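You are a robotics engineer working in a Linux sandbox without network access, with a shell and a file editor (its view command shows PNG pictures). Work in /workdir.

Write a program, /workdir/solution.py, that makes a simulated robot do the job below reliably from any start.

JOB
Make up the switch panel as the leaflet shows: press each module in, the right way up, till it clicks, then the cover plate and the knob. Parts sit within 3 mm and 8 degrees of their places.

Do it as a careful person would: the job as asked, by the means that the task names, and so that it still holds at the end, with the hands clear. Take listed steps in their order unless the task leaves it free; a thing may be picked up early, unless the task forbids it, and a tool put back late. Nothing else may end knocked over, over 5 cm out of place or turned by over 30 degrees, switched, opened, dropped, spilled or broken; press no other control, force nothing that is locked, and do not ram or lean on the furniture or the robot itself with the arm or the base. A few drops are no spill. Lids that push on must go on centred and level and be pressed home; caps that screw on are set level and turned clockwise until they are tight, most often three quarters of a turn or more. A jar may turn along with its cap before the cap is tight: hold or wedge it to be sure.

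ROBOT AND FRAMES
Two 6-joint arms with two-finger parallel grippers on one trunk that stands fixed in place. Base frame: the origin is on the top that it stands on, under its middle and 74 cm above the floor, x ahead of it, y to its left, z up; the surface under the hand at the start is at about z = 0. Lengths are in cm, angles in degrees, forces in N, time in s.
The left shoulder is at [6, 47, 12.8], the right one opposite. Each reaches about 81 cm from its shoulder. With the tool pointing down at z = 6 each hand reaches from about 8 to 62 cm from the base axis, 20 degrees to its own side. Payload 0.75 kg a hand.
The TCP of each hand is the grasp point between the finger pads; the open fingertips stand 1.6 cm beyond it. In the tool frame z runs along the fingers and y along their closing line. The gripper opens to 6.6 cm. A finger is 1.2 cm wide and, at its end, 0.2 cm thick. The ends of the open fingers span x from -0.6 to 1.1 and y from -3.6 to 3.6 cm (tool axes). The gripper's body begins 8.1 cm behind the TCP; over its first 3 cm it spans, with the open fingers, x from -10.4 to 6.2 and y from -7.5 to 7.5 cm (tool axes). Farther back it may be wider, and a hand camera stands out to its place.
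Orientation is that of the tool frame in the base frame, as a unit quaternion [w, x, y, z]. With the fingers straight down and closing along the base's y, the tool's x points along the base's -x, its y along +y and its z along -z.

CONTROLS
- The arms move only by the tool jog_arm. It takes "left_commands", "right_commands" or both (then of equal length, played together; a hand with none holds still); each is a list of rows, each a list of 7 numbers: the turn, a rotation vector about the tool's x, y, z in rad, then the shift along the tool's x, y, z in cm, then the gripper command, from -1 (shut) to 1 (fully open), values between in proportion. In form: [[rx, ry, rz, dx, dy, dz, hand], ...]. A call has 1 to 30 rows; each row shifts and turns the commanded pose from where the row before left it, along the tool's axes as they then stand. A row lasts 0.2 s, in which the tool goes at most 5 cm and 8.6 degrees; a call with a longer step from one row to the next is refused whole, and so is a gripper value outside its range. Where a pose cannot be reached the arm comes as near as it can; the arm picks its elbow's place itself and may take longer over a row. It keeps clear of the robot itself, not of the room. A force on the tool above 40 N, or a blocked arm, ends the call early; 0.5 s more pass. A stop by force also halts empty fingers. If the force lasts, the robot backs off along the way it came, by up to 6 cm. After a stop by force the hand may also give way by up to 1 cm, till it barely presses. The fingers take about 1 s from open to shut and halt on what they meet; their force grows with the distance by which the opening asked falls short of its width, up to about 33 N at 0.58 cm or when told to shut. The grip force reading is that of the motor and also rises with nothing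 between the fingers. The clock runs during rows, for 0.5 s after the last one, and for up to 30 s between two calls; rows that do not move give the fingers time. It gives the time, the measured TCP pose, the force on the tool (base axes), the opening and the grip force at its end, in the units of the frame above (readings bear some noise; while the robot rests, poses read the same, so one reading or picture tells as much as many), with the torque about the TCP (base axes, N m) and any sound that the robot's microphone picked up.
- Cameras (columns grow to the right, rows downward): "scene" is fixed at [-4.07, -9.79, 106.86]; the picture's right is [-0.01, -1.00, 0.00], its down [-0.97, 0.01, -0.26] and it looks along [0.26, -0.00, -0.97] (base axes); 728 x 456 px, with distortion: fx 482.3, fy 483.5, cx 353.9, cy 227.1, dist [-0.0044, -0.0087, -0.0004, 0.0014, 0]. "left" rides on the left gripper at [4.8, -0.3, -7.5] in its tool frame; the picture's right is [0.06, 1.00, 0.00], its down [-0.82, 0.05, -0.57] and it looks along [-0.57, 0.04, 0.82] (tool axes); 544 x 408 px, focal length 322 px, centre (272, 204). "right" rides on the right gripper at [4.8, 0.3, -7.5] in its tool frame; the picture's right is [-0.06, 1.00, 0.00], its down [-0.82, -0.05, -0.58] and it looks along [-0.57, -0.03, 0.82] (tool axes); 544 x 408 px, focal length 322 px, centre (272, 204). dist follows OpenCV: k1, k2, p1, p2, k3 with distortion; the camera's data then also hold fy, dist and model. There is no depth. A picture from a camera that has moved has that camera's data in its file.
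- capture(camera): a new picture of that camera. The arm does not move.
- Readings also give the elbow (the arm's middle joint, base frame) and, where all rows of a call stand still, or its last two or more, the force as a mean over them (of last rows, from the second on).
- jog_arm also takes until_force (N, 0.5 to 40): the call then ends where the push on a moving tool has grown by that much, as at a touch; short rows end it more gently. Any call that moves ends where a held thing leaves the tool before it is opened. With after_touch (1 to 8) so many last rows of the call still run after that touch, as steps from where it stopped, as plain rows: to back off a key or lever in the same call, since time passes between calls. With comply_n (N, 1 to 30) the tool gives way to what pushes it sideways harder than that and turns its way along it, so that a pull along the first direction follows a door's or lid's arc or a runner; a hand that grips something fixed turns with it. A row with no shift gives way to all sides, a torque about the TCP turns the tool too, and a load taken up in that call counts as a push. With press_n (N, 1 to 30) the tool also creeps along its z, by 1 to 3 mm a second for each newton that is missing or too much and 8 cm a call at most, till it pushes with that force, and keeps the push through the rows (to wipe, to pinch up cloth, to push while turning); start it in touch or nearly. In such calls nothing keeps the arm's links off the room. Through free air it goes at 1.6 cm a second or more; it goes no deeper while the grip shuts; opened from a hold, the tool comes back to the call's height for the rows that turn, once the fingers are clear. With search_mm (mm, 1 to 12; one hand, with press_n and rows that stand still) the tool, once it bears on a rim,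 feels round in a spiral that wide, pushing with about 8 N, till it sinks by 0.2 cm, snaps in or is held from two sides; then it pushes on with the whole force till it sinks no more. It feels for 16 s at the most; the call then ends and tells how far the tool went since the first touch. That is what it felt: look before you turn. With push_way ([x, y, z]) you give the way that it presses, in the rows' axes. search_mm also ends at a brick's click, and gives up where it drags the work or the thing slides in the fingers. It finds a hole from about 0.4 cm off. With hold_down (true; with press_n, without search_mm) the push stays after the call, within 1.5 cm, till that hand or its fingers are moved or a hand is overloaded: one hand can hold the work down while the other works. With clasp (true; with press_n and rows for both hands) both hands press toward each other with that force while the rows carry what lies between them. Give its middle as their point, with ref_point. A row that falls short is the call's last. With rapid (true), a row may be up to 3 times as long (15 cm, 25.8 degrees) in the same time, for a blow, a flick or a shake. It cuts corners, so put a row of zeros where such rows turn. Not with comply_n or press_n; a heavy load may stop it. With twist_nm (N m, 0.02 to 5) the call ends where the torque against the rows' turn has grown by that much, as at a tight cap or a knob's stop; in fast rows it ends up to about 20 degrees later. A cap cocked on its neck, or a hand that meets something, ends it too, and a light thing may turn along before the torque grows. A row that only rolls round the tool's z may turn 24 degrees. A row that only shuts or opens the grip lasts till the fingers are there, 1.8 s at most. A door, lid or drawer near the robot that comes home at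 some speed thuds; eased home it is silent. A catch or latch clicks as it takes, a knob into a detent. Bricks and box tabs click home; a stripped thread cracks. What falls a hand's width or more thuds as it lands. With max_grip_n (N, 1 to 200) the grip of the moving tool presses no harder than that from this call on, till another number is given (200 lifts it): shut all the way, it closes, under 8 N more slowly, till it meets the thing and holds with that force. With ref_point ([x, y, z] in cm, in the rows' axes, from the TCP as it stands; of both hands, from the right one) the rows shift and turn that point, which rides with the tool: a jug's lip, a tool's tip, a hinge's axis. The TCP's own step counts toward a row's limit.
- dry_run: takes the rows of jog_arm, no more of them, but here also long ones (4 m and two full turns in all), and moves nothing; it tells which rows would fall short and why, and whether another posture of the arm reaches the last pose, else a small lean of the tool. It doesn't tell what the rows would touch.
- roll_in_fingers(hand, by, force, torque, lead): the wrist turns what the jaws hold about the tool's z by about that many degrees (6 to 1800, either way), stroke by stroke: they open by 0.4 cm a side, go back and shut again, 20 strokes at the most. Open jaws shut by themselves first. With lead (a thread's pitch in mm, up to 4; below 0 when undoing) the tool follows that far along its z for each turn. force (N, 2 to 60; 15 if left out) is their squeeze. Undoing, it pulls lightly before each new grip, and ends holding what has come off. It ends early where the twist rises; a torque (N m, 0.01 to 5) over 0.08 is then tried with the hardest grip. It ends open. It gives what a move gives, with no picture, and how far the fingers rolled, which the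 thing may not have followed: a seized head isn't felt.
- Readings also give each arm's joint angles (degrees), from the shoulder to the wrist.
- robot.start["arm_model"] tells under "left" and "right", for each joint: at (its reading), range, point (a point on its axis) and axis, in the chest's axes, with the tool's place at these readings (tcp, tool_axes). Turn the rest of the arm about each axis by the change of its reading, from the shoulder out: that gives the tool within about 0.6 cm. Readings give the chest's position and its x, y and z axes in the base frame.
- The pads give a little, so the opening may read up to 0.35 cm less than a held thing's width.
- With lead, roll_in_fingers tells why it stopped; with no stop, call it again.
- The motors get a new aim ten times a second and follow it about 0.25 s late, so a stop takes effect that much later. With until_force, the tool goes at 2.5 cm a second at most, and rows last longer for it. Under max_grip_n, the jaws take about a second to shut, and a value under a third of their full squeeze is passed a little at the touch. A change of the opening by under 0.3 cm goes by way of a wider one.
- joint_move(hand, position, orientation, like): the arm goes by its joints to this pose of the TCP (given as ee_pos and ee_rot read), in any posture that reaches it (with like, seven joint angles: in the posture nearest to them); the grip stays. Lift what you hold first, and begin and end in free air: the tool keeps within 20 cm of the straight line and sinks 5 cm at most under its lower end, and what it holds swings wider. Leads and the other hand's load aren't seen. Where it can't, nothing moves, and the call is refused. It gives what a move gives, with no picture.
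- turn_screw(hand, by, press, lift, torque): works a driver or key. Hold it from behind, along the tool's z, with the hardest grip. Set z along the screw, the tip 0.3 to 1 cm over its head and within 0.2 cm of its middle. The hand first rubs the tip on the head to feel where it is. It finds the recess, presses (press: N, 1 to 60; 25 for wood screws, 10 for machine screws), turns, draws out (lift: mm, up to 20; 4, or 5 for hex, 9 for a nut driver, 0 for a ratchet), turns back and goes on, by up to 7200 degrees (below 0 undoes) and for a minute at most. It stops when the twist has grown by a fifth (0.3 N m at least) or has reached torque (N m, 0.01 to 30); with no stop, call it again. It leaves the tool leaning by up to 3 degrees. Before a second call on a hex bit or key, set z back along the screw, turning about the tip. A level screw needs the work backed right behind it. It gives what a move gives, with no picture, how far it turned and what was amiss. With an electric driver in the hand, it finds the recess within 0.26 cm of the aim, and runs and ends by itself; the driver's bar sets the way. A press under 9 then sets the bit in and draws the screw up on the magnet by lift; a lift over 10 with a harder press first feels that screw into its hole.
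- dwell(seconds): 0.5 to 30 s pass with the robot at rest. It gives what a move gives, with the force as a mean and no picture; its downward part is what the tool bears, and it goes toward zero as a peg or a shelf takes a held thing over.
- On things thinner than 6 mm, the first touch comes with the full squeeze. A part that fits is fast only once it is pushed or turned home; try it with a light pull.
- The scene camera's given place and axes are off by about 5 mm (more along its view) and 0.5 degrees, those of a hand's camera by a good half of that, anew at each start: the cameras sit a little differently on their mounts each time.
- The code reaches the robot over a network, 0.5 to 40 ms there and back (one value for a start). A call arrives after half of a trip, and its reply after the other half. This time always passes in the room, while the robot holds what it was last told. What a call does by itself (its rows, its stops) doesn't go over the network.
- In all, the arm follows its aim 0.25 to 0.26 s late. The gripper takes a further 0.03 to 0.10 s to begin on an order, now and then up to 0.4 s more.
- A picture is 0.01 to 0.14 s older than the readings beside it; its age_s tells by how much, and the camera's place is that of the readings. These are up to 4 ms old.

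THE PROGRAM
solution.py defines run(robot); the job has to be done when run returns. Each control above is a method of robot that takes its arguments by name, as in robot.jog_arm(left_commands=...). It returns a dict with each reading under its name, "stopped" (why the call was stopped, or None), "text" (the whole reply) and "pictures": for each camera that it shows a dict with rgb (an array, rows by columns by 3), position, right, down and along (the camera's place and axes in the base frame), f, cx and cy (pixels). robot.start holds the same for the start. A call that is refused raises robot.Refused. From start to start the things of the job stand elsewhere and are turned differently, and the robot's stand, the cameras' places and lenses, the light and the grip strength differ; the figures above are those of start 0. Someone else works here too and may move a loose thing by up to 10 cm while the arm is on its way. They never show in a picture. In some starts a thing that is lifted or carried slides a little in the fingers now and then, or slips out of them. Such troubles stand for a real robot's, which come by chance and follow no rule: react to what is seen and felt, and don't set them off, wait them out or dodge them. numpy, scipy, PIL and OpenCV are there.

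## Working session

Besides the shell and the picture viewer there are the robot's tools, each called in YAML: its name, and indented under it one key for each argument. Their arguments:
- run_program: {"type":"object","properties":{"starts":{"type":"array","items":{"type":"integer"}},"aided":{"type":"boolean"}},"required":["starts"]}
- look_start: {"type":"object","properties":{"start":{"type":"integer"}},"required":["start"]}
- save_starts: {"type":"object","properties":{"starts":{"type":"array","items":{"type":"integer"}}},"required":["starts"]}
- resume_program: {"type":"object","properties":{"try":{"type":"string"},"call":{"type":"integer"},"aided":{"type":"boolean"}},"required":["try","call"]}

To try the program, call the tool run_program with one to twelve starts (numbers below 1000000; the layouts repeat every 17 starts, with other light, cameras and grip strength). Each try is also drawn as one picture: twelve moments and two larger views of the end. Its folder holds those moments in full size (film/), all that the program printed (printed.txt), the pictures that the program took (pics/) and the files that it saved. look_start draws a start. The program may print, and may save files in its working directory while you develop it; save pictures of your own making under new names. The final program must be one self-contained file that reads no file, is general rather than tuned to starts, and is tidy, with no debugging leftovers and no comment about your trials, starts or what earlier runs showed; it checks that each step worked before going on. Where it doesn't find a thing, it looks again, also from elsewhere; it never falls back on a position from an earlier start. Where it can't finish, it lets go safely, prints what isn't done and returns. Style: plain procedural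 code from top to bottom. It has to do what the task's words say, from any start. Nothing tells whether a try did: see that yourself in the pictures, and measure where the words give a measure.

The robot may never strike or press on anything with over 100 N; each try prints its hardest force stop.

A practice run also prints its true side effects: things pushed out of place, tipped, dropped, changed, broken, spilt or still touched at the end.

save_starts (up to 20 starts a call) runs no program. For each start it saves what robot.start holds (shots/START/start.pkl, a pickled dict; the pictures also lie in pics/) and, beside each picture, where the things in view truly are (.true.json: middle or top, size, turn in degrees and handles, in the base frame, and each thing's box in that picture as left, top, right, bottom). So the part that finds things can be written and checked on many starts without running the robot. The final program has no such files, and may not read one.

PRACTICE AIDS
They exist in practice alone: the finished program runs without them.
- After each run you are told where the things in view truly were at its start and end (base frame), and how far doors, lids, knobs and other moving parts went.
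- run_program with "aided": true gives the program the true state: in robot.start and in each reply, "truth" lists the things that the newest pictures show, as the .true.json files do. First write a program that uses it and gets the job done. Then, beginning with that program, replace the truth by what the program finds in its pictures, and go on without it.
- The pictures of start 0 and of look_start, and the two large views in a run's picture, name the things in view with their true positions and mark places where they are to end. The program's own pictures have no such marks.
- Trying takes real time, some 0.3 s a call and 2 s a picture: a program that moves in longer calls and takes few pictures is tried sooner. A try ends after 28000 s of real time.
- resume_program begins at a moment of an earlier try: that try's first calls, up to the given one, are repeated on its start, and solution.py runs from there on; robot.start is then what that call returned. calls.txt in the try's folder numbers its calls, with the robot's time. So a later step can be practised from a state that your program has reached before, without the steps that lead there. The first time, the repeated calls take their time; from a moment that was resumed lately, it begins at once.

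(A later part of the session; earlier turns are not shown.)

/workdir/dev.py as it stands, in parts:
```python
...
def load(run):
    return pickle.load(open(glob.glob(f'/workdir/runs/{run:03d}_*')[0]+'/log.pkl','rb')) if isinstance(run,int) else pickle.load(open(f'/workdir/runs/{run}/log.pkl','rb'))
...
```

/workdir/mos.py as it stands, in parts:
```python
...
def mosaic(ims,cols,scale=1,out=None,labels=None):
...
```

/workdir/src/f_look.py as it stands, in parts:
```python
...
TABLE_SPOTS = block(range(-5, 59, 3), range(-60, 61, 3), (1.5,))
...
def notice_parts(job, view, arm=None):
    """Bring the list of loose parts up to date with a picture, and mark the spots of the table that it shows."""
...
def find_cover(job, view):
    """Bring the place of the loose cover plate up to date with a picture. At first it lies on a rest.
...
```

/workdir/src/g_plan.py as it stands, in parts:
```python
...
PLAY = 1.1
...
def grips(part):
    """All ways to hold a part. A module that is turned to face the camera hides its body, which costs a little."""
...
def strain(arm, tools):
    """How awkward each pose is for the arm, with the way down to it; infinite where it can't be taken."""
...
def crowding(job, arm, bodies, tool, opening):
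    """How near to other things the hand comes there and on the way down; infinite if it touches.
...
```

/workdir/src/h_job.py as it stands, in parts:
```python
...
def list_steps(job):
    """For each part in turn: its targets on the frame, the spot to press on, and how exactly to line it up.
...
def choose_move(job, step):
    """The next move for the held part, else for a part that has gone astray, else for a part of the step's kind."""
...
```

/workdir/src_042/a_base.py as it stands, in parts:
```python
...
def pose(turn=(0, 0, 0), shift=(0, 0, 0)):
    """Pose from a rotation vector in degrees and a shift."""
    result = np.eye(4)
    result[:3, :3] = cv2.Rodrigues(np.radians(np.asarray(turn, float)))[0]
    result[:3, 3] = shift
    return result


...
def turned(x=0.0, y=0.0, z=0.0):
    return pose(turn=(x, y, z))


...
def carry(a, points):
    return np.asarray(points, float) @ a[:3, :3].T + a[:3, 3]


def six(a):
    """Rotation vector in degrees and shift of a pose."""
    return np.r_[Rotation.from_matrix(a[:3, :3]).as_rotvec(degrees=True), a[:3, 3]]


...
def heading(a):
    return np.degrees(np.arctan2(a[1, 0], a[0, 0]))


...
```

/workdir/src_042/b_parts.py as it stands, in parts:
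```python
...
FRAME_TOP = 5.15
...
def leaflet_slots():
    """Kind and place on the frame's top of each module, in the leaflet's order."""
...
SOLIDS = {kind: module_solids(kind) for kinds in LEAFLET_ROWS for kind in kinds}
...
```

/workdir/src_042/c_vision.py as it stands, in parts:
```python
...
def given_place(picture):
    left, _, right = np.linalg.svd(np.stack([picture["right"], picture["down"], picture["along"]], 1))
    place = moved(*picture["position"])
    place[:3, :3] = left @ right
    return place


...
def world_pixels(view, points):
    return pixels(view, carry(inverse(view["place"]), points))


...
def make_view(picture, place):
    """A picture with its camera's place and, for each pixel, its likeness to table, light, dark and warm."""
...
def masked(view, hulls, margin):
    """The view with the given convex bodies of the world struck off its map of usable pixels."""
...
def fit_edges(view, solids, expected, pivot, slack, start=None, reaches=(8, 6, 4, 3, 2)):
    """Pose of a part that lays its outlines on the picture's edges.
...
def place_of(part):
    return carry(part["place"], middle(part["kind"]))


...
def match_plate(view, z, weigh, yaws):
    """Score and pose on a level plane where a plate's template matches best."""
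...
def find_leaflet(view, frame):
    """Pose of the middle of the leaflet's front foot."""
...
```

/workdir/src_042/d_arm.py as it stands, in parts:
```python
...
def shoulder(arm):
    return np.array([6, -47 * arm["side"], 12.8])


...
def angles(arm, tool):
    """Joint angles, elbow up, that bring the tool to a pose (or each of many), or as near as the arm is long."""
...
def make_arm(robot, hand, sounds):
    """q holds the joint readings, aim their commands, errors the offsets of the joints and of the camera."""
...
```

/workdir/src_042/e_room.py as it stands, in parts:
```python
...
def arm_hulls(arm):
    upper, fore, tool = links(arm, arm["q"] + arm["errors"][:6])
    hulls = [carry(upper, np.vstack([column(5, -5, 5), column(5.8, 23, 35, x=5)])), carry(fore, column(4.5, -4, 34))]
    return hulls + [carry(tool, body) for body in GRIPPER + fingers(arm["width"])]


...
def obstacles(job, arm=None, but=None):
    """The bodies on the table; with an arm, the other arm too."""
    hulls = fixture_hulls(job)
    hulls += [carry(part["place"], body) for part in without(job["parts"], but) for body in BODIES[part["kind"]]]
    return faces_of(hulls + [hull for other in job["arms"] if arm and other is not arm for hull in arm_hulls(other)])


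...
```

View /workdir/runs/045_start9012/pics/000_scene.png

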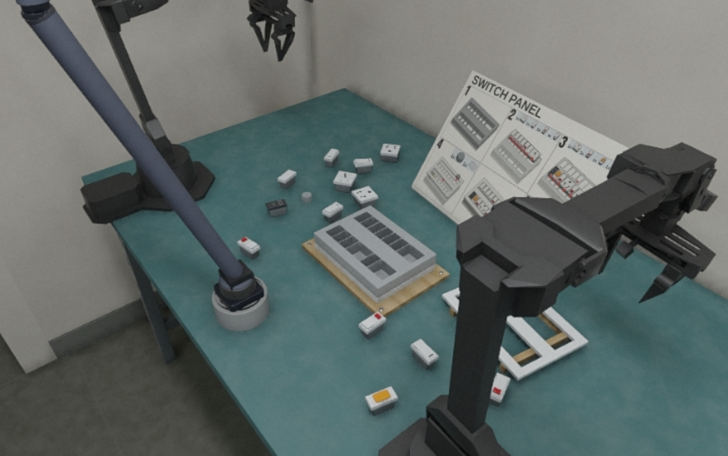

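```bash
cd /workdir && cat runs/045_start9012/pics/540_scene.json | head -c 700; echo; grep -n "def make_arm" -A22 src/d_arm.py; grep -n "def angles" -B2 -A30 src/d_arm.py; grep -n "def in_range" -A8 src/d_arm.py; ls shots | head -30; grep -n dry_run runs/045_start9012/calls.txt
```

```text
{"position": [-25.27, -65.79, 74.81], "right": [0.7838, -0.621, 0.0], "down": [-0.3948, -0.4983, -0.7719], "along": [0.4794, 0.605, -0.6357], "f": 534.0, "cx": 353.9, "cy": 227.1, "fy": 535.4, "dist": [-0.0044, -0.0087, -0.0004, 0.0014, 0], "model": "radial", "age_s": 0.1}
53:def make_arm(robot, hand, sounds):
54-    """q holds the joint readings, aim their commands, errors the offsets of the joints and of the camera."""
55-    arm = {"robot": robot, "hand": hand, "side": 1 if hand == "right" else -1, "errors": np.zeros(12), "sightings": [],
56-           "q": np.array(robot.start["arm_model"][hand]["at"])[[0, 1, 3, 4, 5, 6]], "learned": np.zeros((2, 6)),
57-           "opening": FULL_OPENING, "width": robot.start[hand + "_width"], "held": None, "aim_known": False,
58-           "sounds": sounds}
59-    arm["aim"] = arm["q"].copy()
60-    arm["mount"] = inverse(links(arm, arm["q"])[2]) @ given_place(robot.start["pictures"][hand])
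61-    return arm
62-
63-
64-def true_tool(arm):
65-    return links(arm, arm["q"] + arm["errors"][:6])[2]
66-
67-
68-def true_camera(arm, q, errors):
69-    return links(arm, q + errors[:6])[2] @ arm["mount"] @ pose(errors[6:9], errors[9:])
70-
71-
72-def listen(sounds, reply):
73-    sounds += re.findall(r"\w+", reply.get("heard") or "")
74-    return reply
75-
24-
25-
26:def angles(arm, tool):
27-    """Joint angles, elbow up, that bring the tool to a pose (or each of many), or as near as the arm is long."""
28-    side, upper, offset = arm["side"], np.hypot(6, 30), np.arctan2(6, 30)
29-    x, y, z = np.moveaxis(tool[..., :3, 3] - 20 * tool[..., :3, 2] - shoulder(arm), -1, 0)
30-    bend = np.arccos(np.clip((x * x + y * y + z * z - upper ** 2 - 30 ** 2) / (60 * upper), -1, 1))
31-    lift = np.arctan2(np.hypot(x, y), z) - np.arctan2(30 * np.sin(bend), upper + 30 * np.cos(bend))
32-    swing, pitch = np.arctan2(y, x), lift + bend
33-    east, north, up = np.moveaxis(tool[..., :3, :3], (-2, -1), (0, 1))
34-    outward, across = np.cos(swing) * east + np.sin(swing) * north, np.cos(swing) * north - np.sin(swing) * east
35-    under, along = np.cos(pitch) * outward - np.sin(pitch) * up, np.sin(pitch) * outward + np.cos(pitch) * up
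36-    return np.degrees(np.stack([side * swing, lift - offset, bend + offset, side * np.arctan2(across[2], under[2]),
37-                                np.arccos(np.clip(along[2], -1, 1)), side * np.arctan2(along[1], -along[0])], -1))
38-
39-
40-def overrun(q):
41-    return np.maximum(JOINT_LOW - q, q - JOINT_HIGH)
42-
43-
44-def in_range(q, margin):
45-    return np.all(overrun(q) <= -margin, axis=-1)
46-
47-
48-def can_follow(arm, path, margin):
49-    """Whether these joint angles go at most a margin beyond their range, or beyond where they already are."""
50-    return bool(np.all(overrun(np.array(path)) <= np.maximum(0, overrun(arm["q"])) + margin))
51-
52-
53-def make_arm(robot, hand, sounds):
54-    """q holds the joint readings, aim their commands, errors the offsets of the joints and of the camera."""
55-    arm = {"robot": robot, "hand": hand, "side": 1 if hand == "right" else -1, "errors": np.zeros(12), "sightings": [],
56-           "q": np.array(robot.start["arm_model"][hand]["at"])[[0, 1, 3, 4, 5, 6]], "learned": np.zeros((2, 6)),
44:def in_range(q, margin):
45-    return np.all(overrun(q) <= -margin, axis=-1)
46-
47-
48-def can_follow(arm, path, margin):
49-    """Whether these joint angles go at most a margin beyond their range, or beyond where they already are."""
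50-    return bool(np.all(overrun(np.array(path)) <= np.maximum(0, overrun(arm["q"])) + margin))
51-
52-
0
1
10
11
12
13
14
15
16
2
200
201
202
203
204
205
206
207
208
209
210
211
212
213
214
215
216
217
218
219
204:204 387.2 s dry_run
205:205 387.2 s dry_run
352:352 625.9 s dry_run
356:356 634.7 s dry_run
387:387 678.7 s dry_run
388:388 678.7 s dry_run
458:458 781.4 s dry_run
459:459 781.4 s dry_run
463:463 791.7 s dry_run
```

save_starts:
  starts: [9012]

```text
shots/9012: start.pkl, pics/000_scene.true.json, pics/000_right.true.json, pics/000_left.true.json
```

```bash
cd /workdir && cat > t97.py <<'EOF'
from dev import *
import types
from PIL import Image
start=pickle.load(open('shots/9012/start.pkl','rb'))
class Refused(Exception): pass
def dry(**k): return {"text":"All rows can be reached"}
robot=types.SimpleNamespace(start=start,Refused=Refused,dry_run=dry)
def pic(name):
    d=json.load(open(f'runs/045_start9012/pics/{name}.json')); d['rgb']=np.array(Image.open(f'runs/045_start9012/pics/{name}.png').convert('RGB')); return d
sounds=[]
job = {"robot": robot, "arms": [make_arm(robot, hand, sounds) for hand in ("left", "right")], "sounds": sounds,
   "slots": [dict(slot, home=False) for slot in leaflet_slots()], "cover_home": False, "parts": [], "rests": [],
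   "frame": np.eye(4), "frame_in_scene": np.eye(4), "failed": [], "looked": [], "searched": [], "lost": None,
   "seen": np.zeros(len(TABLE_SPOTS)), "fell": None, "upset": False, "popped": False}
for arm in job["arms"]:
    aside = pose((0, 0, 0), shoulder(arm) * (1, 1, 0)) @ pose((0, 180, 0), (25, 0, 27))
    arm["q"]=angles(arm,aside); arm["aim"]=arm["q"].copy()
def sv(name):
    p=pic(name); return masked(make_view(p,given_place(p)),[hull for arm in job["arms"] for hull in arm_hulls(arm)], 2)
view=sv('006_scene')
score, frame = match_plate(view, FRAME_TOP, frame_weights, range(-141, -38, 3))
fit = fit_edges(view, SOLIDS["frame"][:1], frame, frame, (0.01, 0.01, 3, 1, 1, 0.01), reaches=(4, 3, 2))
job.update(frame=fit["place"], frame_in_scene=fit["place"], leaflet=find_leaflet(view, fit["place"]))
print('frame',six(job['frame']),'leaflet',six(job['leaflet']))
find_cover(job,view)
if __name__=="__main__":
  notice_parts(job,view)
  for p in job['parts']: print(p['kind'],place_of(p),p['blur'])
  for s in job['slots'][:-1]: s['home']=True
  job['parts']=[p for p in job['parts'] if p['kind']=='cover']
  view=sv('540_scene'); notice_parts(job,view)
  for p in job['parts']: print('late',p['kind'],place_of(p),p['blur'],heading(p['place']))
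  step=list_steps(job)[12]
  t=time.time(); m=choose_move(job,step); print(time.time()-t, m and (m['cost'],m['arm']['hand'],m['goal']))
  part=[p for p in job['parts'] if p['kind']=='socket'][0]
  bodies=obstacles(job,but=part)
  for arm in job['arms']:
    for g in grips(part):
        tool=part['place']@g['tool']; s=strain(arm,tool)
        if s<np.inf: print(arm['hand'],six(g['tool']@turned(y=180)),g['cost'],round(float(s),1),crowding(job,arm,bodies,tool,g['width']+PLAY),angles(arm,tool))
EOF
python3 t97.py 2>&1 | head -90; sed -n 1,24p src/d_arm.py; grep -A3 leaflet shots/9012/pics/000_scene.true.json | head
```

```text
frame [  0.    -0.   -97.82  26.05  -5.9    5.15] leaflet [  -0.     -0.   -104.     52.65   13.5     0.  ]
cover 0.18 0.95 [  -0.01    0.   -100.02   35.73  -33.85    1.6 ]
socket [38.33 10.54  1.67] 1.0013648397246642
regulator [38.83 18.41  1.68] 0.36670233588535656
plain [46.53 21.12  1.66] 0.252066617809073
plain [29.36 10.67  1.68] 0.6691950186934147
red [ 8.73 11.72  1.68] 0.6287157529890436
plain [42.39 28.78  1.66] 0.25766055822527795
amber [  6.92 -32.     1.68] 0.23685798473580666
blank [28.41 27.78  1.68] 0.3853874673007822
charger [20.26 19.65  1.7 ] 0.22747533606510992
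red [ 15.45 -19.65   1.71] 0.5367388832975624
blank [ 34.19 -41.79   1.69] 2.444436565477503
knob [28.72 19.97  0.8 ] 1.035209952685387
late blank [ 34.2  -41.78   1.68] 2.444436565477503 170.44741841425878
late socket [ 57.25 -35.31   1.69] 3.4422409095919635 95.20249637544525
late knob [28.69 19.97  0.8 ] 1.035209952685387 -1.1749462759010765
0.015612363815307617 (np.float64(5.109518665723277), 'right', 0)
right [  0.   -56.     0.    -0.01   0.     2.96] 0.0 11.3 0 [  -5.23   48.53   69.36   55.3    82.59 -118.77]
right [  0.   -56.     0.    -0.51   0.     3.3 ] 1.0 11.3 0 [  -5.76   48.37   68.96   55.03   83.29 -118.58]
right [  0.   -56.     0.    -0.84   0.     3.52] 4.0 11.3 0 [  -6.11   48.27   68.68   54.85   83.77 -118.44]
right [  0.   -48.     0.     0.04   0.     2.96] 0.0 8.0 0 [  -3.34   45.77   70.09   48.49   78.89 -114.94]
right [  0.   -48.     0.    -0.41   0.     3.36] 1.0 8.0 0 [  -3.82   45.53   69.72   48.25   79.62 -114.76]
right [  0.   -48.     0.    -0.7    0.     3.63] 4.0 8.0 0 [  -4.14   45.37   69.46   48.09   80.12 -114.64]
right [  0.   -40.     0.     0.09   0.     2.95] 0.0 5.5 0 [  -1.12   43.47   70.48   41.23   75.73 -110.41]
right [  0.   -40.     0.    -0.3    0.     3.41] 1.0 5.5 0 [  -1.54   43.16   70.12   41.02   76.49 -110.25]
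right [  0.   -40.     0.    -0.56   0.     3.72] 4.0 5.5 0 [  -1.82   42.95   69.86   40.89   77.01 -110.15]
right [  0.   -32.     0.     0.13   0.     2.94] 0.0 3.5 0 [   1.39   41.67   70.51   33.5    73.28 -105.27]
right [  0.   -32.     0.    -0.19   0.     3.45] 1.0 3.5 0 [   1.05   41.31   70.15   33.33   74.06 -105.14]
right [  0.   -32.     0.    -0.4    0.     3.79] 4.0 3.5 0 [   0.81   41.07   69.9    33.22   74.59 -105.05]
right [  0.   -24.     0.     0.17   0.     2.92] 0.0 2.0 0 [  4.15  40.43  70.19  25.36  71.65 -99.64]
right [  0.   -24.     0.    -0.07   0.     3.46] 1.0 2.0 0 [  3.88  40.03  69.82  25.23  72.45 -99.54]
right [  0.   -24.     0.    -0.23   0.     3.83] 4.0 2.0 0 [  3.7   39.76  69.56  25.15  73.   -99.46]
right [  0.   -16.     0.     0.21   0.     2.89] 0.0 0.9 0 [  7.07  39.78  69.52  16.93  70.96 -93.73]
right [  0.   -16.     0.     0.05   0.     3.47] 1.0 0.9 0 [  6.89  39.35  69.13  16.85  71.79 -93.65]
right [  0.   -16.     0.    -0.06   0.     3.85] 4.0 0.9 0 [  6.77  39.08  68.86  16.8   72.34 -93.6 ]
right [ 0.   -8.    0.    0.25  0.    2.86] 0.0 0.2 0 [ 10.1   39.73  68.5    8.41  71.27 -87.77]
right [ 0.   -8.    0.    0.17  0.    3.45] 1.0 0.2 0 [ 10.01  39.31  68.08   8.37  72.11 -87.73]
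right [ 0.   -8.    0.    0.11  0.    3.85] 4.0 0.2 0 [  9.95  39.04  67.78   8.34  72.68 -87.7 ]
right [ 0.   -0.    0.    0.28  0.    2.82] 0.0 0.1 0 [ 13.16  40.29  67.15  -0.01  72.55 -82.04]
right [ 0.   -0.    0.    0.28  0.    3.42] 1.0 0.1 0 [ 13.16  39.89  66.68  -0.01  73.42 -82.04]
right [ 0.   -0.    0.    0.28  0.    3.82] 4.0 0.1 0 [ 13.16  39.64  66.35  -0.01  74.   -82.04]
right [0.   8.   0.   0.31 0.   2.78] 0.32 0.7 0 [ 16.16  41.46  65.47  -8.16  74.75 -76.77]
right [0.   8.   0.   0.39 0.   3.37] 1.32 0.7 0 [ 16.25  41.11  64.94  -8.12  75.63 -76.82]
right [0.   8.   0.   0.44 0.   3.77] 4.32 0.7 0 [ 16.31  40.88  64.57  -8.1   76.23 -76.85]
right [ 0.   16.    0.    0.32  0.    2.74] 0.64 1.7 0 [ 19.05  43.21  63.47 -15.91  77.72 -72.15]
right [ 0.   16.    0.    0.49  0.    3.31] 1.6400000000000001 1.7 0 [ 19.22  42.91  62.87 -15.84  78.62 -72.24]
right [ 0.  16.   0.   0.6  0.   3.7] 4.64 1.7 0 [ 19.33  42.73  62.45 -15.8   79.23 -72.3 ]
right [ 0.   24.    0.    0.34  0.    2.69] 0.96 3.4 0 [ 21.74  45.49  61.17 -23.24  81.31 -68.28]
right [ 0.   24.    0.    0.58  0.    3.24] 1.96 3.4 0 [ 21.99  45.28  60.48 -23.16  82.23 -68.42]
right [ 0.   24.    0.    0.74  0.    3.6 ] 4.96 3.4 0 [ 22.15  45.15  60.   -23.1   82.86 -68.51]
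right [ 0.   32.    0.    0.34  0.    2.64] 1.28 5.7 0 [ 24.21  48.28  58.58 -30.19  85.37 -65.2 ]
right [ 0.   32.    0.    0.66  0.    3.15] 2.2800000000000002 5.7 0 [ 24.52  48.16  57.78 -30.09  86.31 -65.4 ]
right [ 0.   32.    0.    0.87  0.    3.49] 5.28 5.7 0 [ 24.73  48.1   57.22 -30.02  86.94 -65.54]
right [ 49.61  -0.   173.03  -0.13   0.     2.94] 0.0 5.5 0 [ 23.74  47.69  59.12 -30.29  85.19 114.38]
right [ 49.61  -0.   173.03   0.19  -0.     3.45] 1.0 5.5 0 [ 24.05  47.57  58.32 -30.19  86.12 114.18]
right [ 49.61  -0.   173.03   0.4   -0.     3.79] 4.0 5.5 0 [ 24.26  47.51  57.77 -30.12  86.76 114.05]
right [ 37.42  -0.   176.07  -0.17   0.     2.92] 0.0 3.2 0 [ 21.23  45.    61.65 -23.32  81.13 111.26]
right [ 37.42  -0.   176.07   0.07  -0.     3.46] 1.0 3.2 0 [ 21.47  44.78  60.96 -23.23  82.05 111.12]
right [ 37.42  -0.   176.07   0.23  -0.     3.83] 4.0 3.2 0 [ 21.64  44.65  60.49 -23.18  82.67 111.02]
right [ 25.05  -0.   178.25  -0.21   0.     2.89] 0.0 1.6 0 [ 18.49  42.82  63.89 -15.96  77.54 107.33]
right [ 25.05  -0.   178.25  -0.05   0.     3.47] 1.0 1.6 0 [ 18.66  42.52  63.29 -15.89  78.45 107.24]
right [ 25.05  -0.   178.25   0.06  -0.     3.85] 4.0 1.6 0 [ 18.77  42.33  62.88 -15.85  79.06 107.18]
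right [ 12.56  -0.   179.56  -0.25   0.     2.86] 0.0 0.6 0 [ 15.57  41.18  65.83  -8.18  74.59 102.66]
right [ 12.56  -0.   179.56  -0.17   0.     3.45] 1.0 0.6 0 [ 15.66  40.82  65.3   -8.14  75.47 102.62]
right [ 12.56  -0.   179.56  -0.11   0.     3.85] 4.0 0.6 0 [ 15.72  40.6   64.93  -8.12  76.07 102.59]
right [  0.    -0.   180.    -0.28   0.     2.82] 0.0 0.1 0 [12.55 40.13 67.44 -0.01 72.42 97.35]
right [  0.    -0.   180.    -0.28   0.     3.42] 1.0 0.1 0 [12.55 39.73 66.98 -0.01 73.28 97.35]
right [  0.    -0.   180.    -0.28   0.     3.82] 4.0 0.1 0 [12.55 39.48 66.65 -0.01 73.87 97.35]
right [-12.56   0.   179.56  -0.31   0.     2.78] 0.32 0.2 0 [ 9.5  39.69 68.73  8.42 71.16 91.6 ]
right [-12.56   0.   179.56  -0.39   0.     3.37] 1.32 0.2 0 [ 9.41 39.27 68.31  8.38 72.01 91.64]
right [-12.56   0.   179.56  -0.44   0.     3.77] 4.32 0.2 0 [ 9.34 38.99 68.01  8.35 72.58 91.67]
right [-25.05   0.   178.25  -0.32   0.     2.74] 0.64 0.9 0 [ 6.48 39.86 69.68 16.94 70.89 85.63]
right [-25.05   0.   178.25  -0.49   0.     3.31] 1.6400000000000001 0.9 0 [ 6.3  39.43 69.29 16.86 71.72 85.71]
right [-25.05   0.   178.25  -0.6    0.     3.7 ] 4.64 0.9 0 [ 6.18 39.16 69.02 16.81 72.27 85.76]
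right [-37.42   0.   176.07  -0.34   0.     2.69] 0.96 2.0 0 [ 3.58 40.63 70.28 25.36 71.61 79.72]
right [-37.42   0.   176.07  -0.58   0.     3.24] 1.96 2.0 0 [ 3.32 40.23 69.92 25.23 72.41 79.83]
right [-37.42   0.   176.07  -0.74   0.     3.6 ] 4.96 2.0 0 [ 3.14 39.96 69.66 25.15 72.96 79.9 ]
right [-49.61   0.   173.03  -0.34   0.     2.64] 1.28 3.5 0 [ 0.87 41.99 70.53 33.48 73.26 74.12]
right [-49.61   0.   173.03  -0.66   0.     3.15] 2.2800000000000002 3.5 0 [ 0.53 41.62 70.18 33.31 74.04 74.25]
right [-49.61   0.   173.03  -0.87   0.     3.49] 5.28 3.5 0 [ 0.3  41.38 69.92 33.2  74.57 74.34]
right [-61.56   0.   169.14  -0.34   0.     2.59] 1.6 5.5 0 [-1.58 43.89 70.43 41.18 75.74 69.01]
right [-61.56   0.   169.14  -0.73   0.     3.05] 2.6 5.5 0 [-2.   43.57 70.07 40.97 76.49 69.16]
right [-61.56   0.   169.14  -0.99   0.     3.36] 5.6 5.5 0 [-2.28 43.37 69.82 40.84 77.01 69.27]
right [-73.21   0.   164.44  -1.08   0.     3.21] 5.92 8.1 0 [-4.54 45.89 69.34 48.02 80.12 64.82]
right [-25.07 -25.07 -87.44  -0.    -0.13   2.94] 2.5 4.8 0 [ 14.75  24.66 101.44 -13.14  22.79  20.25]
right [-25.07 -25.07 -87.44   0.     0.19   3.45] 3.5 4.7 0 [ 14.82  23.62 102.03 -12.99  23.24  20.14]
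right [-25.07 -25.07 -87.44   0.     0.4    3.79] 6.5 4.7 0 [ 14.87  22.94 102.41 -12.9   23.55  20.07]
right [-18.82 -18.82 -88.56  -0.    -0.17   2.92] 2.5 2.0 0 [14.21 27.18 94.09 -6.37 35.16 13.46]
right [-18.82 -18.82 -88.56   0.     0.07   3.46] 3.5 2.0 0 [14.26 26.26 94.46 -6.32 35.7  13.43]

# ---------------------------------------------------------------- the arms

JOINT_LOW = np.array([-100, -95, 30, -110, 12, -163])
JOINT_HIGH = np.array([150, 66, 160, 110, 120, 163])
FRICTION = np.array([0.33, 0.7, 0.5, 0.2, 0.22, 0.45])
SHAKE = np.array([0.6, 1.3, 1.1, 0.5, 0.55, 0.8])
SCATTER = np.array([0.1, 0.15, 0.15, 0.09, 0.15, 0.12])
FULL_OPENING = 6.6
TIP = np.array([0.28, 0, 1.6])


def shoulder(arm):
    return np.array([6, -47 * arm["side"], 12.8])


def links(arm, q):
    """Poses of the upper arm, the forearm and the tool at these joint angles."""
    side = arm["side"]
    upper = pose((0, 0, side * q[0]), shoulder(arm)) @ turned(y=q[1])
    fore = upper @ pose((0, q[2], 0), (6, 0, 30))
    wrist = fore @ pose((0, 0, side * q[3]), (0, 0, 30)) @ turned(y=q[4])
    return upper, fore, wrist @ pose((0, 0, side * q[5]), (0, 0, 20))
```

```bash
cd /workdir && cat > t98.py <<'EOF'
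from t97 import *
def draw(view,place):
    im=np.ascontiguousarray(view['rgb'].astype(np.uint8)); im[view['free']<0.5]//=2
    q=world_pixels(view,carry(place,[(-21,0,0),(21,0,0),(21,9.8,27),(-21,9.8,27)]))
    cv2.polylines(im,[np.round(q).astype(np.int32)],True,(255,0,0),1); return im
v0=make_view(pic('000_scene'),given_place(pic('000_scene')))
ims=[draw(view,job['leaflet']),draw(sv('052_scene'),job['leaflet']),draw(sv('545_scene'),job['leaflet']),(view['classes'][...,:3]*255).astype(np.uint8)]
mosaic(ims,2,1.0,'v/a.png')
EOF
python3 t98.py; grep -l leaflet shots/*/pics/000_scene.true.json | wc -l; ls shots | wc -l; python3 - <<'EOF'
import json,glob
for f in sorted(glob.glob('/workdir/shots/*/pics/000_*.true.json'))[:400]:
    d=json.load(open(f)); d=d if isinstance(d,list) else d.get('things',d)
    for t in d:
        if 'leaflet' in str(t.get('name','')): print(f.split('/')[3],f.split('/')[-1][4:9],{k:v for k,v in t.items() if k!='name'})
EOF
```

```text
frame [  0.    -0.   -97.82  26.05  -5.9    5.15] leaflet [  -0.     -0.   -104.     52.65   13.5     0.  ]
cover 0.18 0.95 [  -0.01    0.   -100.02   35.73  -33.85    1.6 ]
32
102
1 left. {'centre': [60.5, -3.1, 13.3], 'size': [42.0, 19.3, 26.5], 'yaw': -86.0, 'tilt': 0, 'foot_top_z': [0.0, 26.5], 'box': [0, 172, 212, 408]}
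1 right {'centre': [60.5, -3.1, 13.3], 'size': [42.0, 19.3, 26.5], 'yaw': -86.0, 'tilt': 0, 'foot_top_z': [0.0, 26.5], 'box': [86, 201, 493, 408]}
1 scene {'centre': [60.5, -3.1, 13.3], 'size': [42.0, 19.3, 26.5], 'yaw': -86.0, 'tilt': 0, 'foot_top_z': [0.0, 26.5], 'box': [225, -7, 470, 142]}
16 left. {'centre': [62.3, -2.8, 13.3], 'size': [42.0, 19.3, 26.5], 'yaw': -90.0, 'tilt': 0, 'foot_top_z': [0.0, 26.5], 'box': [0, 203, 184, 408]}
16 right {'centre': [62.3, -2.8, 13.3], 'size': [42.0, 19.3, 26.5], 'yaw': -90.0, 'tilt': 0, 'foot_top_z': [0.0, 26.5], 'box': [95, 238, 478, 408]}
16 scene {'centre': [62.3, -2.8, 13.3], 'size': [42.0, 19.3, 26.5], 'yaw': -90.0, 'tilt': 0, 'foot_top_z': [0.0, 26.5], 'box': [375, 26, 562, 225]}
203 left. {'centre': [62.3, -2.8, 13.3], 'size': [42.0, 19.3, 26.5], 'yaw': -90.0, 'tilt': 0, 'foot_top_z': [0.0, 26.5], 'box': [0, 208, 147, 325]}
203 right {'centre': [62.3, -2.8, 13.3], 'size': [42.0, 19.3, 26.5], 'yaw': -90.0, 'tilt': 0, 'foot_top_z': [0.0, 26.5], 'box': [120, 228, 471, 408]}
203 scene {'centre': [62.3, -2.8, 13.3], 'size': [42.0, 19.3, 26.5], 'yaw': -90.0, 'tilt': 0, 'foot_top_z': [0.0, 26.5], 'box': [78, 11, 270, 249]}
205 left. {'centre': [60.5, -3.1, 13.3], 'size': [42.0, 19.3, 26.5], 'yaw': -86.0, 'tilt': 0, 'foot_top_z': [0.0, 26.5], 'box': [0, 198, 209, 408]}
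205 right {'centre': [60.5, -3.1, 13.3], 'size': [42.0, 19.3, 26.5], 'yaw': -86.0, 'tilt': 0, 'foot_top_z': [0.0, 26.5], 'box': [80, 204, 526, 408]}
205 scene {'centre': [60.5, -3.1, 13.3], 'size': [42.0, 19.3, 26.5], 'yaw': -86.0, 'tilt': 0, 'foot_top_z': [0.0, 26.5], 'box': [265, -7, 501, 172]}
208 left. {'centre': [60.3, -7.1, 13.3], 'size': [42.0, 19.3, 26.5], 'yaw': -95.0, 'tilt': 0, 'foot_top_z': [0.0, 26.5], 'box': [0, 259, 152, 360]}
208 right {'centre': [60.3, -7.1, 13.3], 'size': [42.0, 19.3, 26.5], 'yaw': -95.0, 'tilt': 0, 'foot_top_z': [0.0, 26.5], 'box': [91, 235, 460, 408]}
208 scene {'centre': [60.3, -7.1, 13.3], 'size': [42.0, 19.3, 26.5], 'yaw': -95.0, 'tilt': 0, 'foot_top_z': [0.0, 26.5], 'box': [285, -4, 471, 120]}
209 left. {'centre': [60.4, -13.9, 13.3], 'size': [42.0, 19.3, 26.5], 'yaw': -87.0, 'tilt': 0, 'foot_top_z': [0.0, 26.5], 'box': [0, 219, 211, 408]}
209 right {'centre': [60.4, -13.9, 13.3], 'size': [42.0, 19.3, 26.5], 'yaw': -87.0, 'tilt': 0, 'foot_top_z': [0.0, 26.5], 'box': [85, 219, 478, 408]}
209 scene {'centre': [60.4, -13.9, 13.3], 'size': [42.0, 19.3, 26.5], 'yaw': -87.0, 'tilt': 0, 'foot_top_z': [0.0, 26.5], 'box': [235, -9, 438, 135]}
210 left. {'centre': [56.5, -19.1, 13.3], 'size': [42.0, 19.3, 26.5], 'yaw': -89.0, 'tilt': 0, 'foot_top_z': [0.0, 26.5], 'box': [0, 194, 221, 408]}
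210 right {'centre': [56.5, -19.1, 13.3], 'size': [42.0, 19.3, 26.5], 'yaw': -89.0, 'tilt': 0, 'foot_top_z': [0.0, 26.5], 'box': [90, 189, 500, 408]}
210 scene {'centre': [56.5, -19.1, 13.3], 'size': [42.0, 19.3, 26.5], 'yaw': -89.0, 'tilt': 0, 'foot_top_z': [0.0, 26.5], 'box': [115, 134, 337, 316]}
211 left. {'centre': [58.2, -14.8, 13.3], 'size': [42.0, 19.3, 26.5], 'yaw': -92.0, 'tilt': 0, 'foot_top_z': [0.0, 26.5], 'box': [0, 199, 130, 300]}
211 right {'centre': [58.2, -14.8, 13.3], 'size': [42.0, 19.3, 26.5], 'yaw': -92.0, 'tilt': 0, 'foot_top_z': [0.0, 26.5], 'box': [0, 184, 427, 408]}
211 scene {'centre': [58.2, -14.8, 13.3], 'size': [42.0, 19.3, 26.5], 'yaw': -92.0, 'tilt': 0, 'foot_top_z': [0.0, 26.5], 'box': [275, 28, 461, 156]}
225 left. {'centre': [60.3, -7.1, 13.3], 'size': [42.0, 19.3, 26.5], 'yaw': -95.0, 'tilt': 0, 'foot_top_z': [0.0, 26.5], 'box': [0, 220, 149, 408]}
225 right {'centre': [60.3, -7.1, 13.3], 'size': [42.0, 19.3, 26.5], 'yaw': -95.0, 'tilt': 0, 'foot_top_z': [0.0, 26.5], 'box': [96, 237, 467, 408]}
225 scene {'centre': [60.3, -7.1, 13.3], 'size': [42.0, 19.3, 26.5], 'yaw': -95.0, 'tilt': 0, 'foot_top_z': [0.0, 26.5], 'box': [346, -10, 583, 132]}
226 left. {'centre': [60.4, -13.9, 13.3], 'size': [42.0, 19.3, 26.5], 'yaw': -87.0, 'tilt': 0, 'foot_top_z': [0.0, 26.5], 'box': [0, 195, 233, 408]}
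226 right {'centre': [60.4, -13.9, 13.3], 'size': [42.0, 19.3, 26.5], 'yaw': -87.0, 'tilt': 0, 'foot_top_z': [0.0, 26.5], 'box': [103, 208, 485, 408]}
226 scene {'centre': [60.4, -13.9, 13.3], 'size': [42.0, 19.3, 26.5], 'yaw': -87.0, 'tilt': 0, 'foot_top_z': [0.0, 26.5], 'box': [204, -10, 406, 155]}
227 left. {'centre': [56.5, -19.1, 13.3], 'size': [42.0, 19.3, 26.5], 'yaw': -89.0, 'tilt': 0, 'foot_top_z': [0.0, 26.5], 'box': [0, 177, 190, 408]}
227 right {'centre': [56.5, -19.1, 13.3], 'size': [42.0, 19.3, 26.5], 'yaw': -89.0, 'tilt': 0, 'foot_top_z': [0.0, 26.5], 'box': [78, 189, 499, 408]}
227 scene {'centre': [56.5, -19.1, 13.3], 'size': [42.0, 19.3, 26.5], 'yaw': -89.0, 'tilt': 0, 'foot_top_z': [0.0, 26.5], 'box': [272, 14, 464, 131]}
228 left. {'centre': [58.2, -14.8, 13.3], 'size': [42.0, 19.3, 26.5], 'yaw': -92.0, 'tilt': 0, 'foot_top_z': [0.0, 26.5], 'box': [0, 197, 185, 408]}
228 right {'centre': [58.2, -14.8, 13.3], 'size': [42.0, 19.3, 26.5], 'yaw': -92.0, 'tilt': 0, 'foot_top_z': [0.0, 26.5], 'box': [0, 224, 373, 408]}
228 scene {'centre': [58.2, -14.8, 13.3], 'size': [42.0, 19.3, 26.5], 'yaw': -92.0, 'tilt': 0, 'foot_top_z': [0.0, 26.5], 'box': [165, -10, 396, 201]}
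237 left. {'centre': [62.3, -2.8, 13.3], 'size': [42.0, 19.3, 26.5], 'yaw': -90.0, 'tilt': 0, 'foot_top_z': [0.0, 26.5], 'box': [0, 220, 160, 408]}
237 right {'centre': [62.3, -2.8, 13.3], 'size': [42.0, 19.3, 26.5], 'yaw': -90.0, 'tilt': 0, 'foot_top_z': [0.0, 26.5], 'box': [97, 241, 479, 408]}
237 scene {'centre': [62.3, -2.8, 13.3], 'size': [42.0, 19.3, 26.5], 'yaw': -90.0, 'tilt': 0, 'foot_top_z': [0.0, 26.5], 'box': [286, -7, 471, 117]}
239 left. {'centre': [60.5, -3.1, 13.3], 'size': [42.0, 19.3, 26.5], 'yaw': -86.0, 'tilt': 0, 'foot_top_z': [0.0, 26.5], 'box': [0, 186, 180, 408]}
239 right {'centre': [60.5, -3.1, 13.3], 'size': [42.0, 19.3, 26.5], 'yaw': -86.0, 'tilt': 0, 'foot_top_z': [0.0, 26.5], 'box': [80, 202, 500, 408]}
239 scene {'centre': [60.5, -3.1, 13.3], 'size': [42.0, 19.3, 26.5], 'yaw': -86.0, 'tilt': 0, 'foot_top_z': [0.0, 26.5], 'box': [230, -7, 476, 137]}
24 left. {'centre': [58.2, -14.8, 13.3], 'size': [42.0, 19.3, 26.5], 'yaw': -92.0, 'tilt': 0, 'foot_top_z': [0.0, 26.5], 'box': [0, 206, 174, 408]}
24 right {'centre': [58.2, -14.8, 13.3], 'size': [42.0, 19.3, 26.5], 'yaw': -92.0, 'tilt': 0, 'foot_top_z': [0.0, 26.5], 'box': [0, 223, 376, 408]}
24 scene {'centre': [58.2, -14.8, 13.3], 'size': [42.0, 19.3, 26.5], 'yaw': -92.0, 'tilt': 0, 'foot_top_z': [0.0, 26.5], 'box': [227, -10, 441, 136]}
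243 left. {'centre': [60.4, -13.9, 13.3], 'size': [42.0, 19.3, 26.5], 'yaw': -87.0, 'tilt': 0, 'foot_top_z': [0.0, 26.5], 'box': [0, 200, 237, 408]}
243 right {'centre': [60.4, -13.9, 13.3], 'size': [42.0, 19.3, 26.5], 'yaw': -87.0, 'tilt': 0, 'foot_top_z': [0.0, 26.5], 'box': [78, 231, 429, 408]}
243 scene {'centre': [60.4, -13.9, 13.3], 'size': [42.0, 19.3, 26.5], 'yaw': -87.0, 'tilt': 0, 'foot_top_z': [0.0, 26.5], 'box': [229, -7, 427, 157]}
244 left. {'centre': [56.5, -19.1, 13.3], 'size': [42.0, 19.3, 26.5], 'yaw': -89.0, 'tilt': 0, 'foot_top_z': [0.0, 26.5], 'box': [0, 182, 191, 408]}
244 right {'centre': [56.5, -19.1, 13.3], 'size': [42.0, 19.3, 26.5], 'yaw': -89.0, 'tilt': 0, 'foot_top_z': [0.0, 26.5], 'box': [71, 179, 473, 408]}
244 scene {'centre': [56.5, -19.1, 13.3], 'size': [42.0, 19.3, 26.5], 'yaw': -89.0, 'tilt': 0, 'foot_top_z': [0.0, 26.5], 'box': [249, 3, 441, 138]}
245 left. {'centre': [58.2, -14.8, 13.3], 'size': [42.0, 19.3, 26.5], 'yaw': -92.0, 'tilt': 0, 'foot_top_z': [0.0, 26.5], 'box': [0, 166, 136, 315]}
245 right {'centre': [58.2, -14.8, 13.3], 'size': [42.0, 19.3, 26.5], 'yaw': -92.0, 'tilt': 0, 'foot_top_z': [0.0, 26.5], 'box': [0, 183, 454, 408]}
245 scene {'centre': [58.2, -14.8, 13.3], 'size': [42.0, 19.3, 26.5], 'yaw': -92.0, 'tilt': 0, 'foot_top_z': [0.0, 26.5], 'box': [272, 13, 468, 140]}
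247 left. {'centre': [60.5, -12.7, 13.3], 'size': [42.0, 19.3, 26.5], 'yaw': -84.0, 'tilt': 0, 'foot_top_z': [0.0, 26.5], 'box': [0, 207, 83, 294]}
247 right {'centre': [60.5, -12.7, 13.3], 'size': [42.0, 19.3, 26.5], 'yaw': -84.0, 'tilt': 0, 'foot_top_z': [0.0, 26.5], 'box': [0, 237, 379, 408]}
247 scene {'centre': [60.5, -12.7, 13.3], 'size': [42.0, 19.3, 26.5], 'yaw': -84.0, 'tilt': 0, 'foot_top_z': [0.0, 26.5], 'box': [275, -10, 467, 152]}
257 left. {'centre': [59.2, -12.4, 13.3], 'size': [42.0, 19.3, 26.5], 'yaw': -96.0, 'tilt': 0, 'foot_top_z': [0.0, 26.5], 'box': [0, 231, 136, 314]}
257 right {'centre': [59.2, -12.4, 13.3], 'size': [42.0, 19.3, 26.5], 'yaw': -96.0, 'tilt': 0, 'foot_top_z': [0.0, 26.5], 'box': [0, 252, 406, 408]}
257 scene {'centre': [59.2, -12.4, 13.3], 'size': [42.0, 19.3, 26.5], 'yaw': -96.0, 'tilt': 0, 'foot_top_z': [0.0, 26.5], 'box': [323, 39, 520, 217]}
259 left. {'centre': [60.3, -7.1, 13.3], 'size': [42.0, 19.3, 26.5], 'yaw': -95.0, 'tilt': 0, 'foot_top_z': [0.0, 26.5], 'box': [0, 208, 158, 408]}
259 right {'centre': [60.3, -7.1, 13.3], 'size': [42.0, 19.3, 26.5], 'yaw': -95.0, 'tilt': 0, 'foot_top_z': [0.0, 26.5], 'box': [78, 192, 493, 408]}
259 scene {'centre': [60.3, -7.1, 13.3], 'size': [42.0, 19.3, 26.5], 'yaw': -95.0, 'tilt': 0, 'foot_top_z': [0.0, 26.5], 'box': [343, 40, 537, 230]}
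26 left. {'centre': [60.5, -12.7, 13.3], 'size': [42.0, 19.3, 26.5], 'yaw': -84.0, 'tilt': 0, 'foot_top_z': [0.0, 26.5], 'box': [0, 235, 68, 312]}
26 right {'centre': [60.5, -12.7, 13.3], 'size': [42.0, 19.3, 26.5], 'yaw': -84.0, 'tilt': 0, 'foot_top_z': [0.0, 26.5], 'box': [0, 234, 370, 408]}
26 scene {'centre': [60.5, -12.7, 13.3], 'size': [42.0, 19.3, 26.5], 'yaw': -84.0, 'tilt': 0, 'foot_top_z': [0.0, 26.5], 'box': [324, -8, 522, 139]}
260 left. {'centre': [60.4, -13.9, 13.3], 'size': [42.0, 19.3, 26.5], 'yaw': -87.0, 'tilt': 0, 'foot_top_z': [0.0, 26.5], 'box': [0, 212, 229, 408]}
260 right {'centre': [60.4, -13.9, 13.3], 'size': [42.0, 19.3, 26.5], 'yaw': -87.0, 'tilt': 0, 'foot_top_z': [0.0, 26.5], 'box': [81, 203, 457, 408]}
260 scene {'centre': [60.4, -13.9, 13.3], 'size': [42.0, 19.3, 26.5], 'yaw': -87.0, 'tilt': 0, 'foot_top_z': [0.0, 26.5], 'box': [224, -4, 415, 155]}
261 left. {'centre': [56.5, -19.1, 13.3], 'size': [42.0, 19.3, 26.5], 'yaw': -89.0, 'tilt': 0, 'foot_top_z': [0.0, 26.5], 'box': [0, 164, 183, 408]}
261 right {'centre': [56.5, -19.1, 13.3], 'size': [42.0, 19.3, 26.5], 'yaw': -89.0, 'tilt': 0, 'foot_top_z': [0.0, 26.5], 'box': [73, 183, 479, 408]}
261 scene {'centre': [56.5, -19.1, 13.3], 'size': [42.0, 19.3, 26.5], 'yaw': -89.0, 'tilt': 0, 'foot_top_z': [0.0, 26.5], 'box': [252, 10, 441, 144]}
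262 left. {'centre': [58.2, -14.8, 13.3], 'size': [42.0, 19.3, 26.5], 'yaw': -92.0, 'tilt': 0, 'foot_top_z': [0.0, 26.5], 'box': [0, 210, 175, 408]}
262 right {'centre': [58.2, -14.8, 13.3], 'size': [42.0, 19.3, 26.5], 'yaw': -92.0, 'tilt': 0, 'foot_top_z': [0.0, 26.5], 'box': [0, 184, 445, 408]}
262 scene {'centre': [58.2, -14.8, 13.3], 'size': [42.0, 19.3, 26.5], 'yaw': -92.0, 'tilt': 0, 'foot_top_z': [0.0, 26.5], 'box': [216, -7, 414, 173]}
271 left. {'centre': [62.3, -2.8, 13.3], 'size': [42.0, 19.3, 26.5], 'yaw': -90.0, 'tilt': 0, 'foot_top_z': [0.0, 26.5], 'box': [0, 207, 205, 408]}
271 right {'centre': [62.3, -2.8, 13.3], 'size': [42.0, 19.3, 26.5], 'yaw': -90.0, 'tilt': 0, 'foot_top_z': [0.0, 26.5], 'box': [102, 205, 531, 408]}
271 scene {'centre': [62.3, -2.8, 13.3], 'size': [42.0, 19.3, 26.5], 'yaw': -90.0, 'tilt': 0, 'foot_top_z': [0.0, 26.5], 'box': [180, -7, 376, 155]}
277 left. {'centre': [60.4, -13.9, 13.3], 'size': [42.0, 19.3, 26.5], 'yaw': -87.0, 'tilt': 0, 'foot_top_z': [0.0, 26.5], 'box': [0, 207, 235, 408]}
277 right {'centre': [60.4, -13.9, 13.3], 'size': [42.0, 19.3, 26.5], 'yaw': -87.0, 'tilt': 0, 'foot_top_z': [0.0, 26.5], 'box': [96, 227, 434, 408]}
277 scene {'centre': [60.4, -13.9, 13.3], 'size': [42.0, 19.3, 26.5], 'yaw': -87.0, 'tilt': 0, 'foot_top_z': [0.0, 26.5], 'box': [206, -8, 403, 165]}
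278 left. {'centre': [56.5, -19.1, 13.3], 'size': [42.0, 19.3, 26.5], 'yaw': -89.0, 'tilt': 0, 'foot_top_z': [0.0, 26.5], 'box': [0, 173, 202, 408]}
278 right {'centre': [56.5, -19.1, 13.3], 'size': [42.0, 19.3, 26.5], 'yaw': -89.0, 'tilt': 0, 'foot_top_z': [0.0, 26.5], 'box': [55, 177, 496, 408]}
278 scene {'centre': [56.5, -19.1, 13.3], 'size': [42.0, 19.3, 26.5], 'yaw': -89.0, 'tilt': 0, 'foot_top_z': [0.0, 26.5], 'box': [252, -1, 441, 142]}
279 left. {'centre': [58.2, -14.8, 13.3], 'size': [42.0, 19.3, 26.5], 'yaw': -92.0, 'tilt': 0, 'foot_top_z': [0.0, 26.5], 'box': [0, 157, 75, 297]}
279 right {'centre': [58.2, -14.8, 13.3], 'size': [42.0, 19.3, 26.5], 'yaw': -92.0, 'tilt': 0, 'foot_top_z': [0.0, 26.5], 'box': [0, 222, 392, 408]}
279 scene {'centre': [58.2, -14.8, 13.3], 'size': [42.0, 19.3, 26.5], 'yaw': -92.0, 'tilt': 0, 'foot_top_z': [0.0, 26.5], 'box': [255, 3, 443, 146]}
5 left. {'centre': [60.4, -13.9, 13.3], 'size': [42.0, 19.3, 26.5], 'yaw': -87.0, 'tilt': 0, 'foot_top_z': [0.0, 26.5], 'box': [0, 220, 207, 408]}
5 right {'centre': [60.4, -13.9, 13.3], 'size': [42.0, 19.3, 26.5], 'yaw': -87.0, 'tilt': 0, 'foot_top_z': [0.0, 26.5], 'box': [91, 217, 470, 408]}
5 scene {'centre': [60.4, -13.9, 13.3], 'size': [42.0, 19.3, 26.5], 'yaw': -87.0, 'tilt': 0, 'foot_top_z': [0.0, 26.5], 'box': [189, 39, 395, 225]}
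6 left. {'centre': [56.5, -19.1, 13.3], 'size': [42.0, 19.3, 26.5], 'yaw': -89.0, 'tilt': 0, 'foot_top_z': [0.0, 26.5], 'box': [0, 154, 215, 408]}
6 right {'centre': [56.5, -19.1, 13.3], 'size': [42.0, 19.3, 26.5], 'yaw': -89.0, 'tilt': 0, 'foot_top_z': [0.0, 26.5], 'box': [111, 192, 510, 408]}
6 scene {'centre': [56.5, -19.1, 13.3], 'size': [42.0, 19.3, 26.5], 'yaw': -89.0, 'tilt': 0, 'foot_top_z': [0.0, 26.5], 'box': [293, 17, 482, 156]}
7 left. {'centre': [58.2, -14.8, 13.3], 'size': [42.0, 19.3, 26.5], 'yaw': -92.0, 'tilt': 0, 'foot_top_z': [0.0, 26.5], 'box': [0, 207, 177, 408]}
7 right {'centre': [58.2, -14.8, 13.3], 'size': [42.0, 19.3, 26.5], 'yaw': -92.0, 'tilt': 0, 'foot_top_z': [0.0, 26.5], 'box': [0, 224, 369, 408]}
7 scene {'centre': [58.2, -14.8, 13.3], 'size': [42.0, 19.3, 26.5], 'yaw': -92.0, 'tilt': 0, 'foot_top_z': [0.0, 26.5], 'box': [225, -10, 441, 141]}
```

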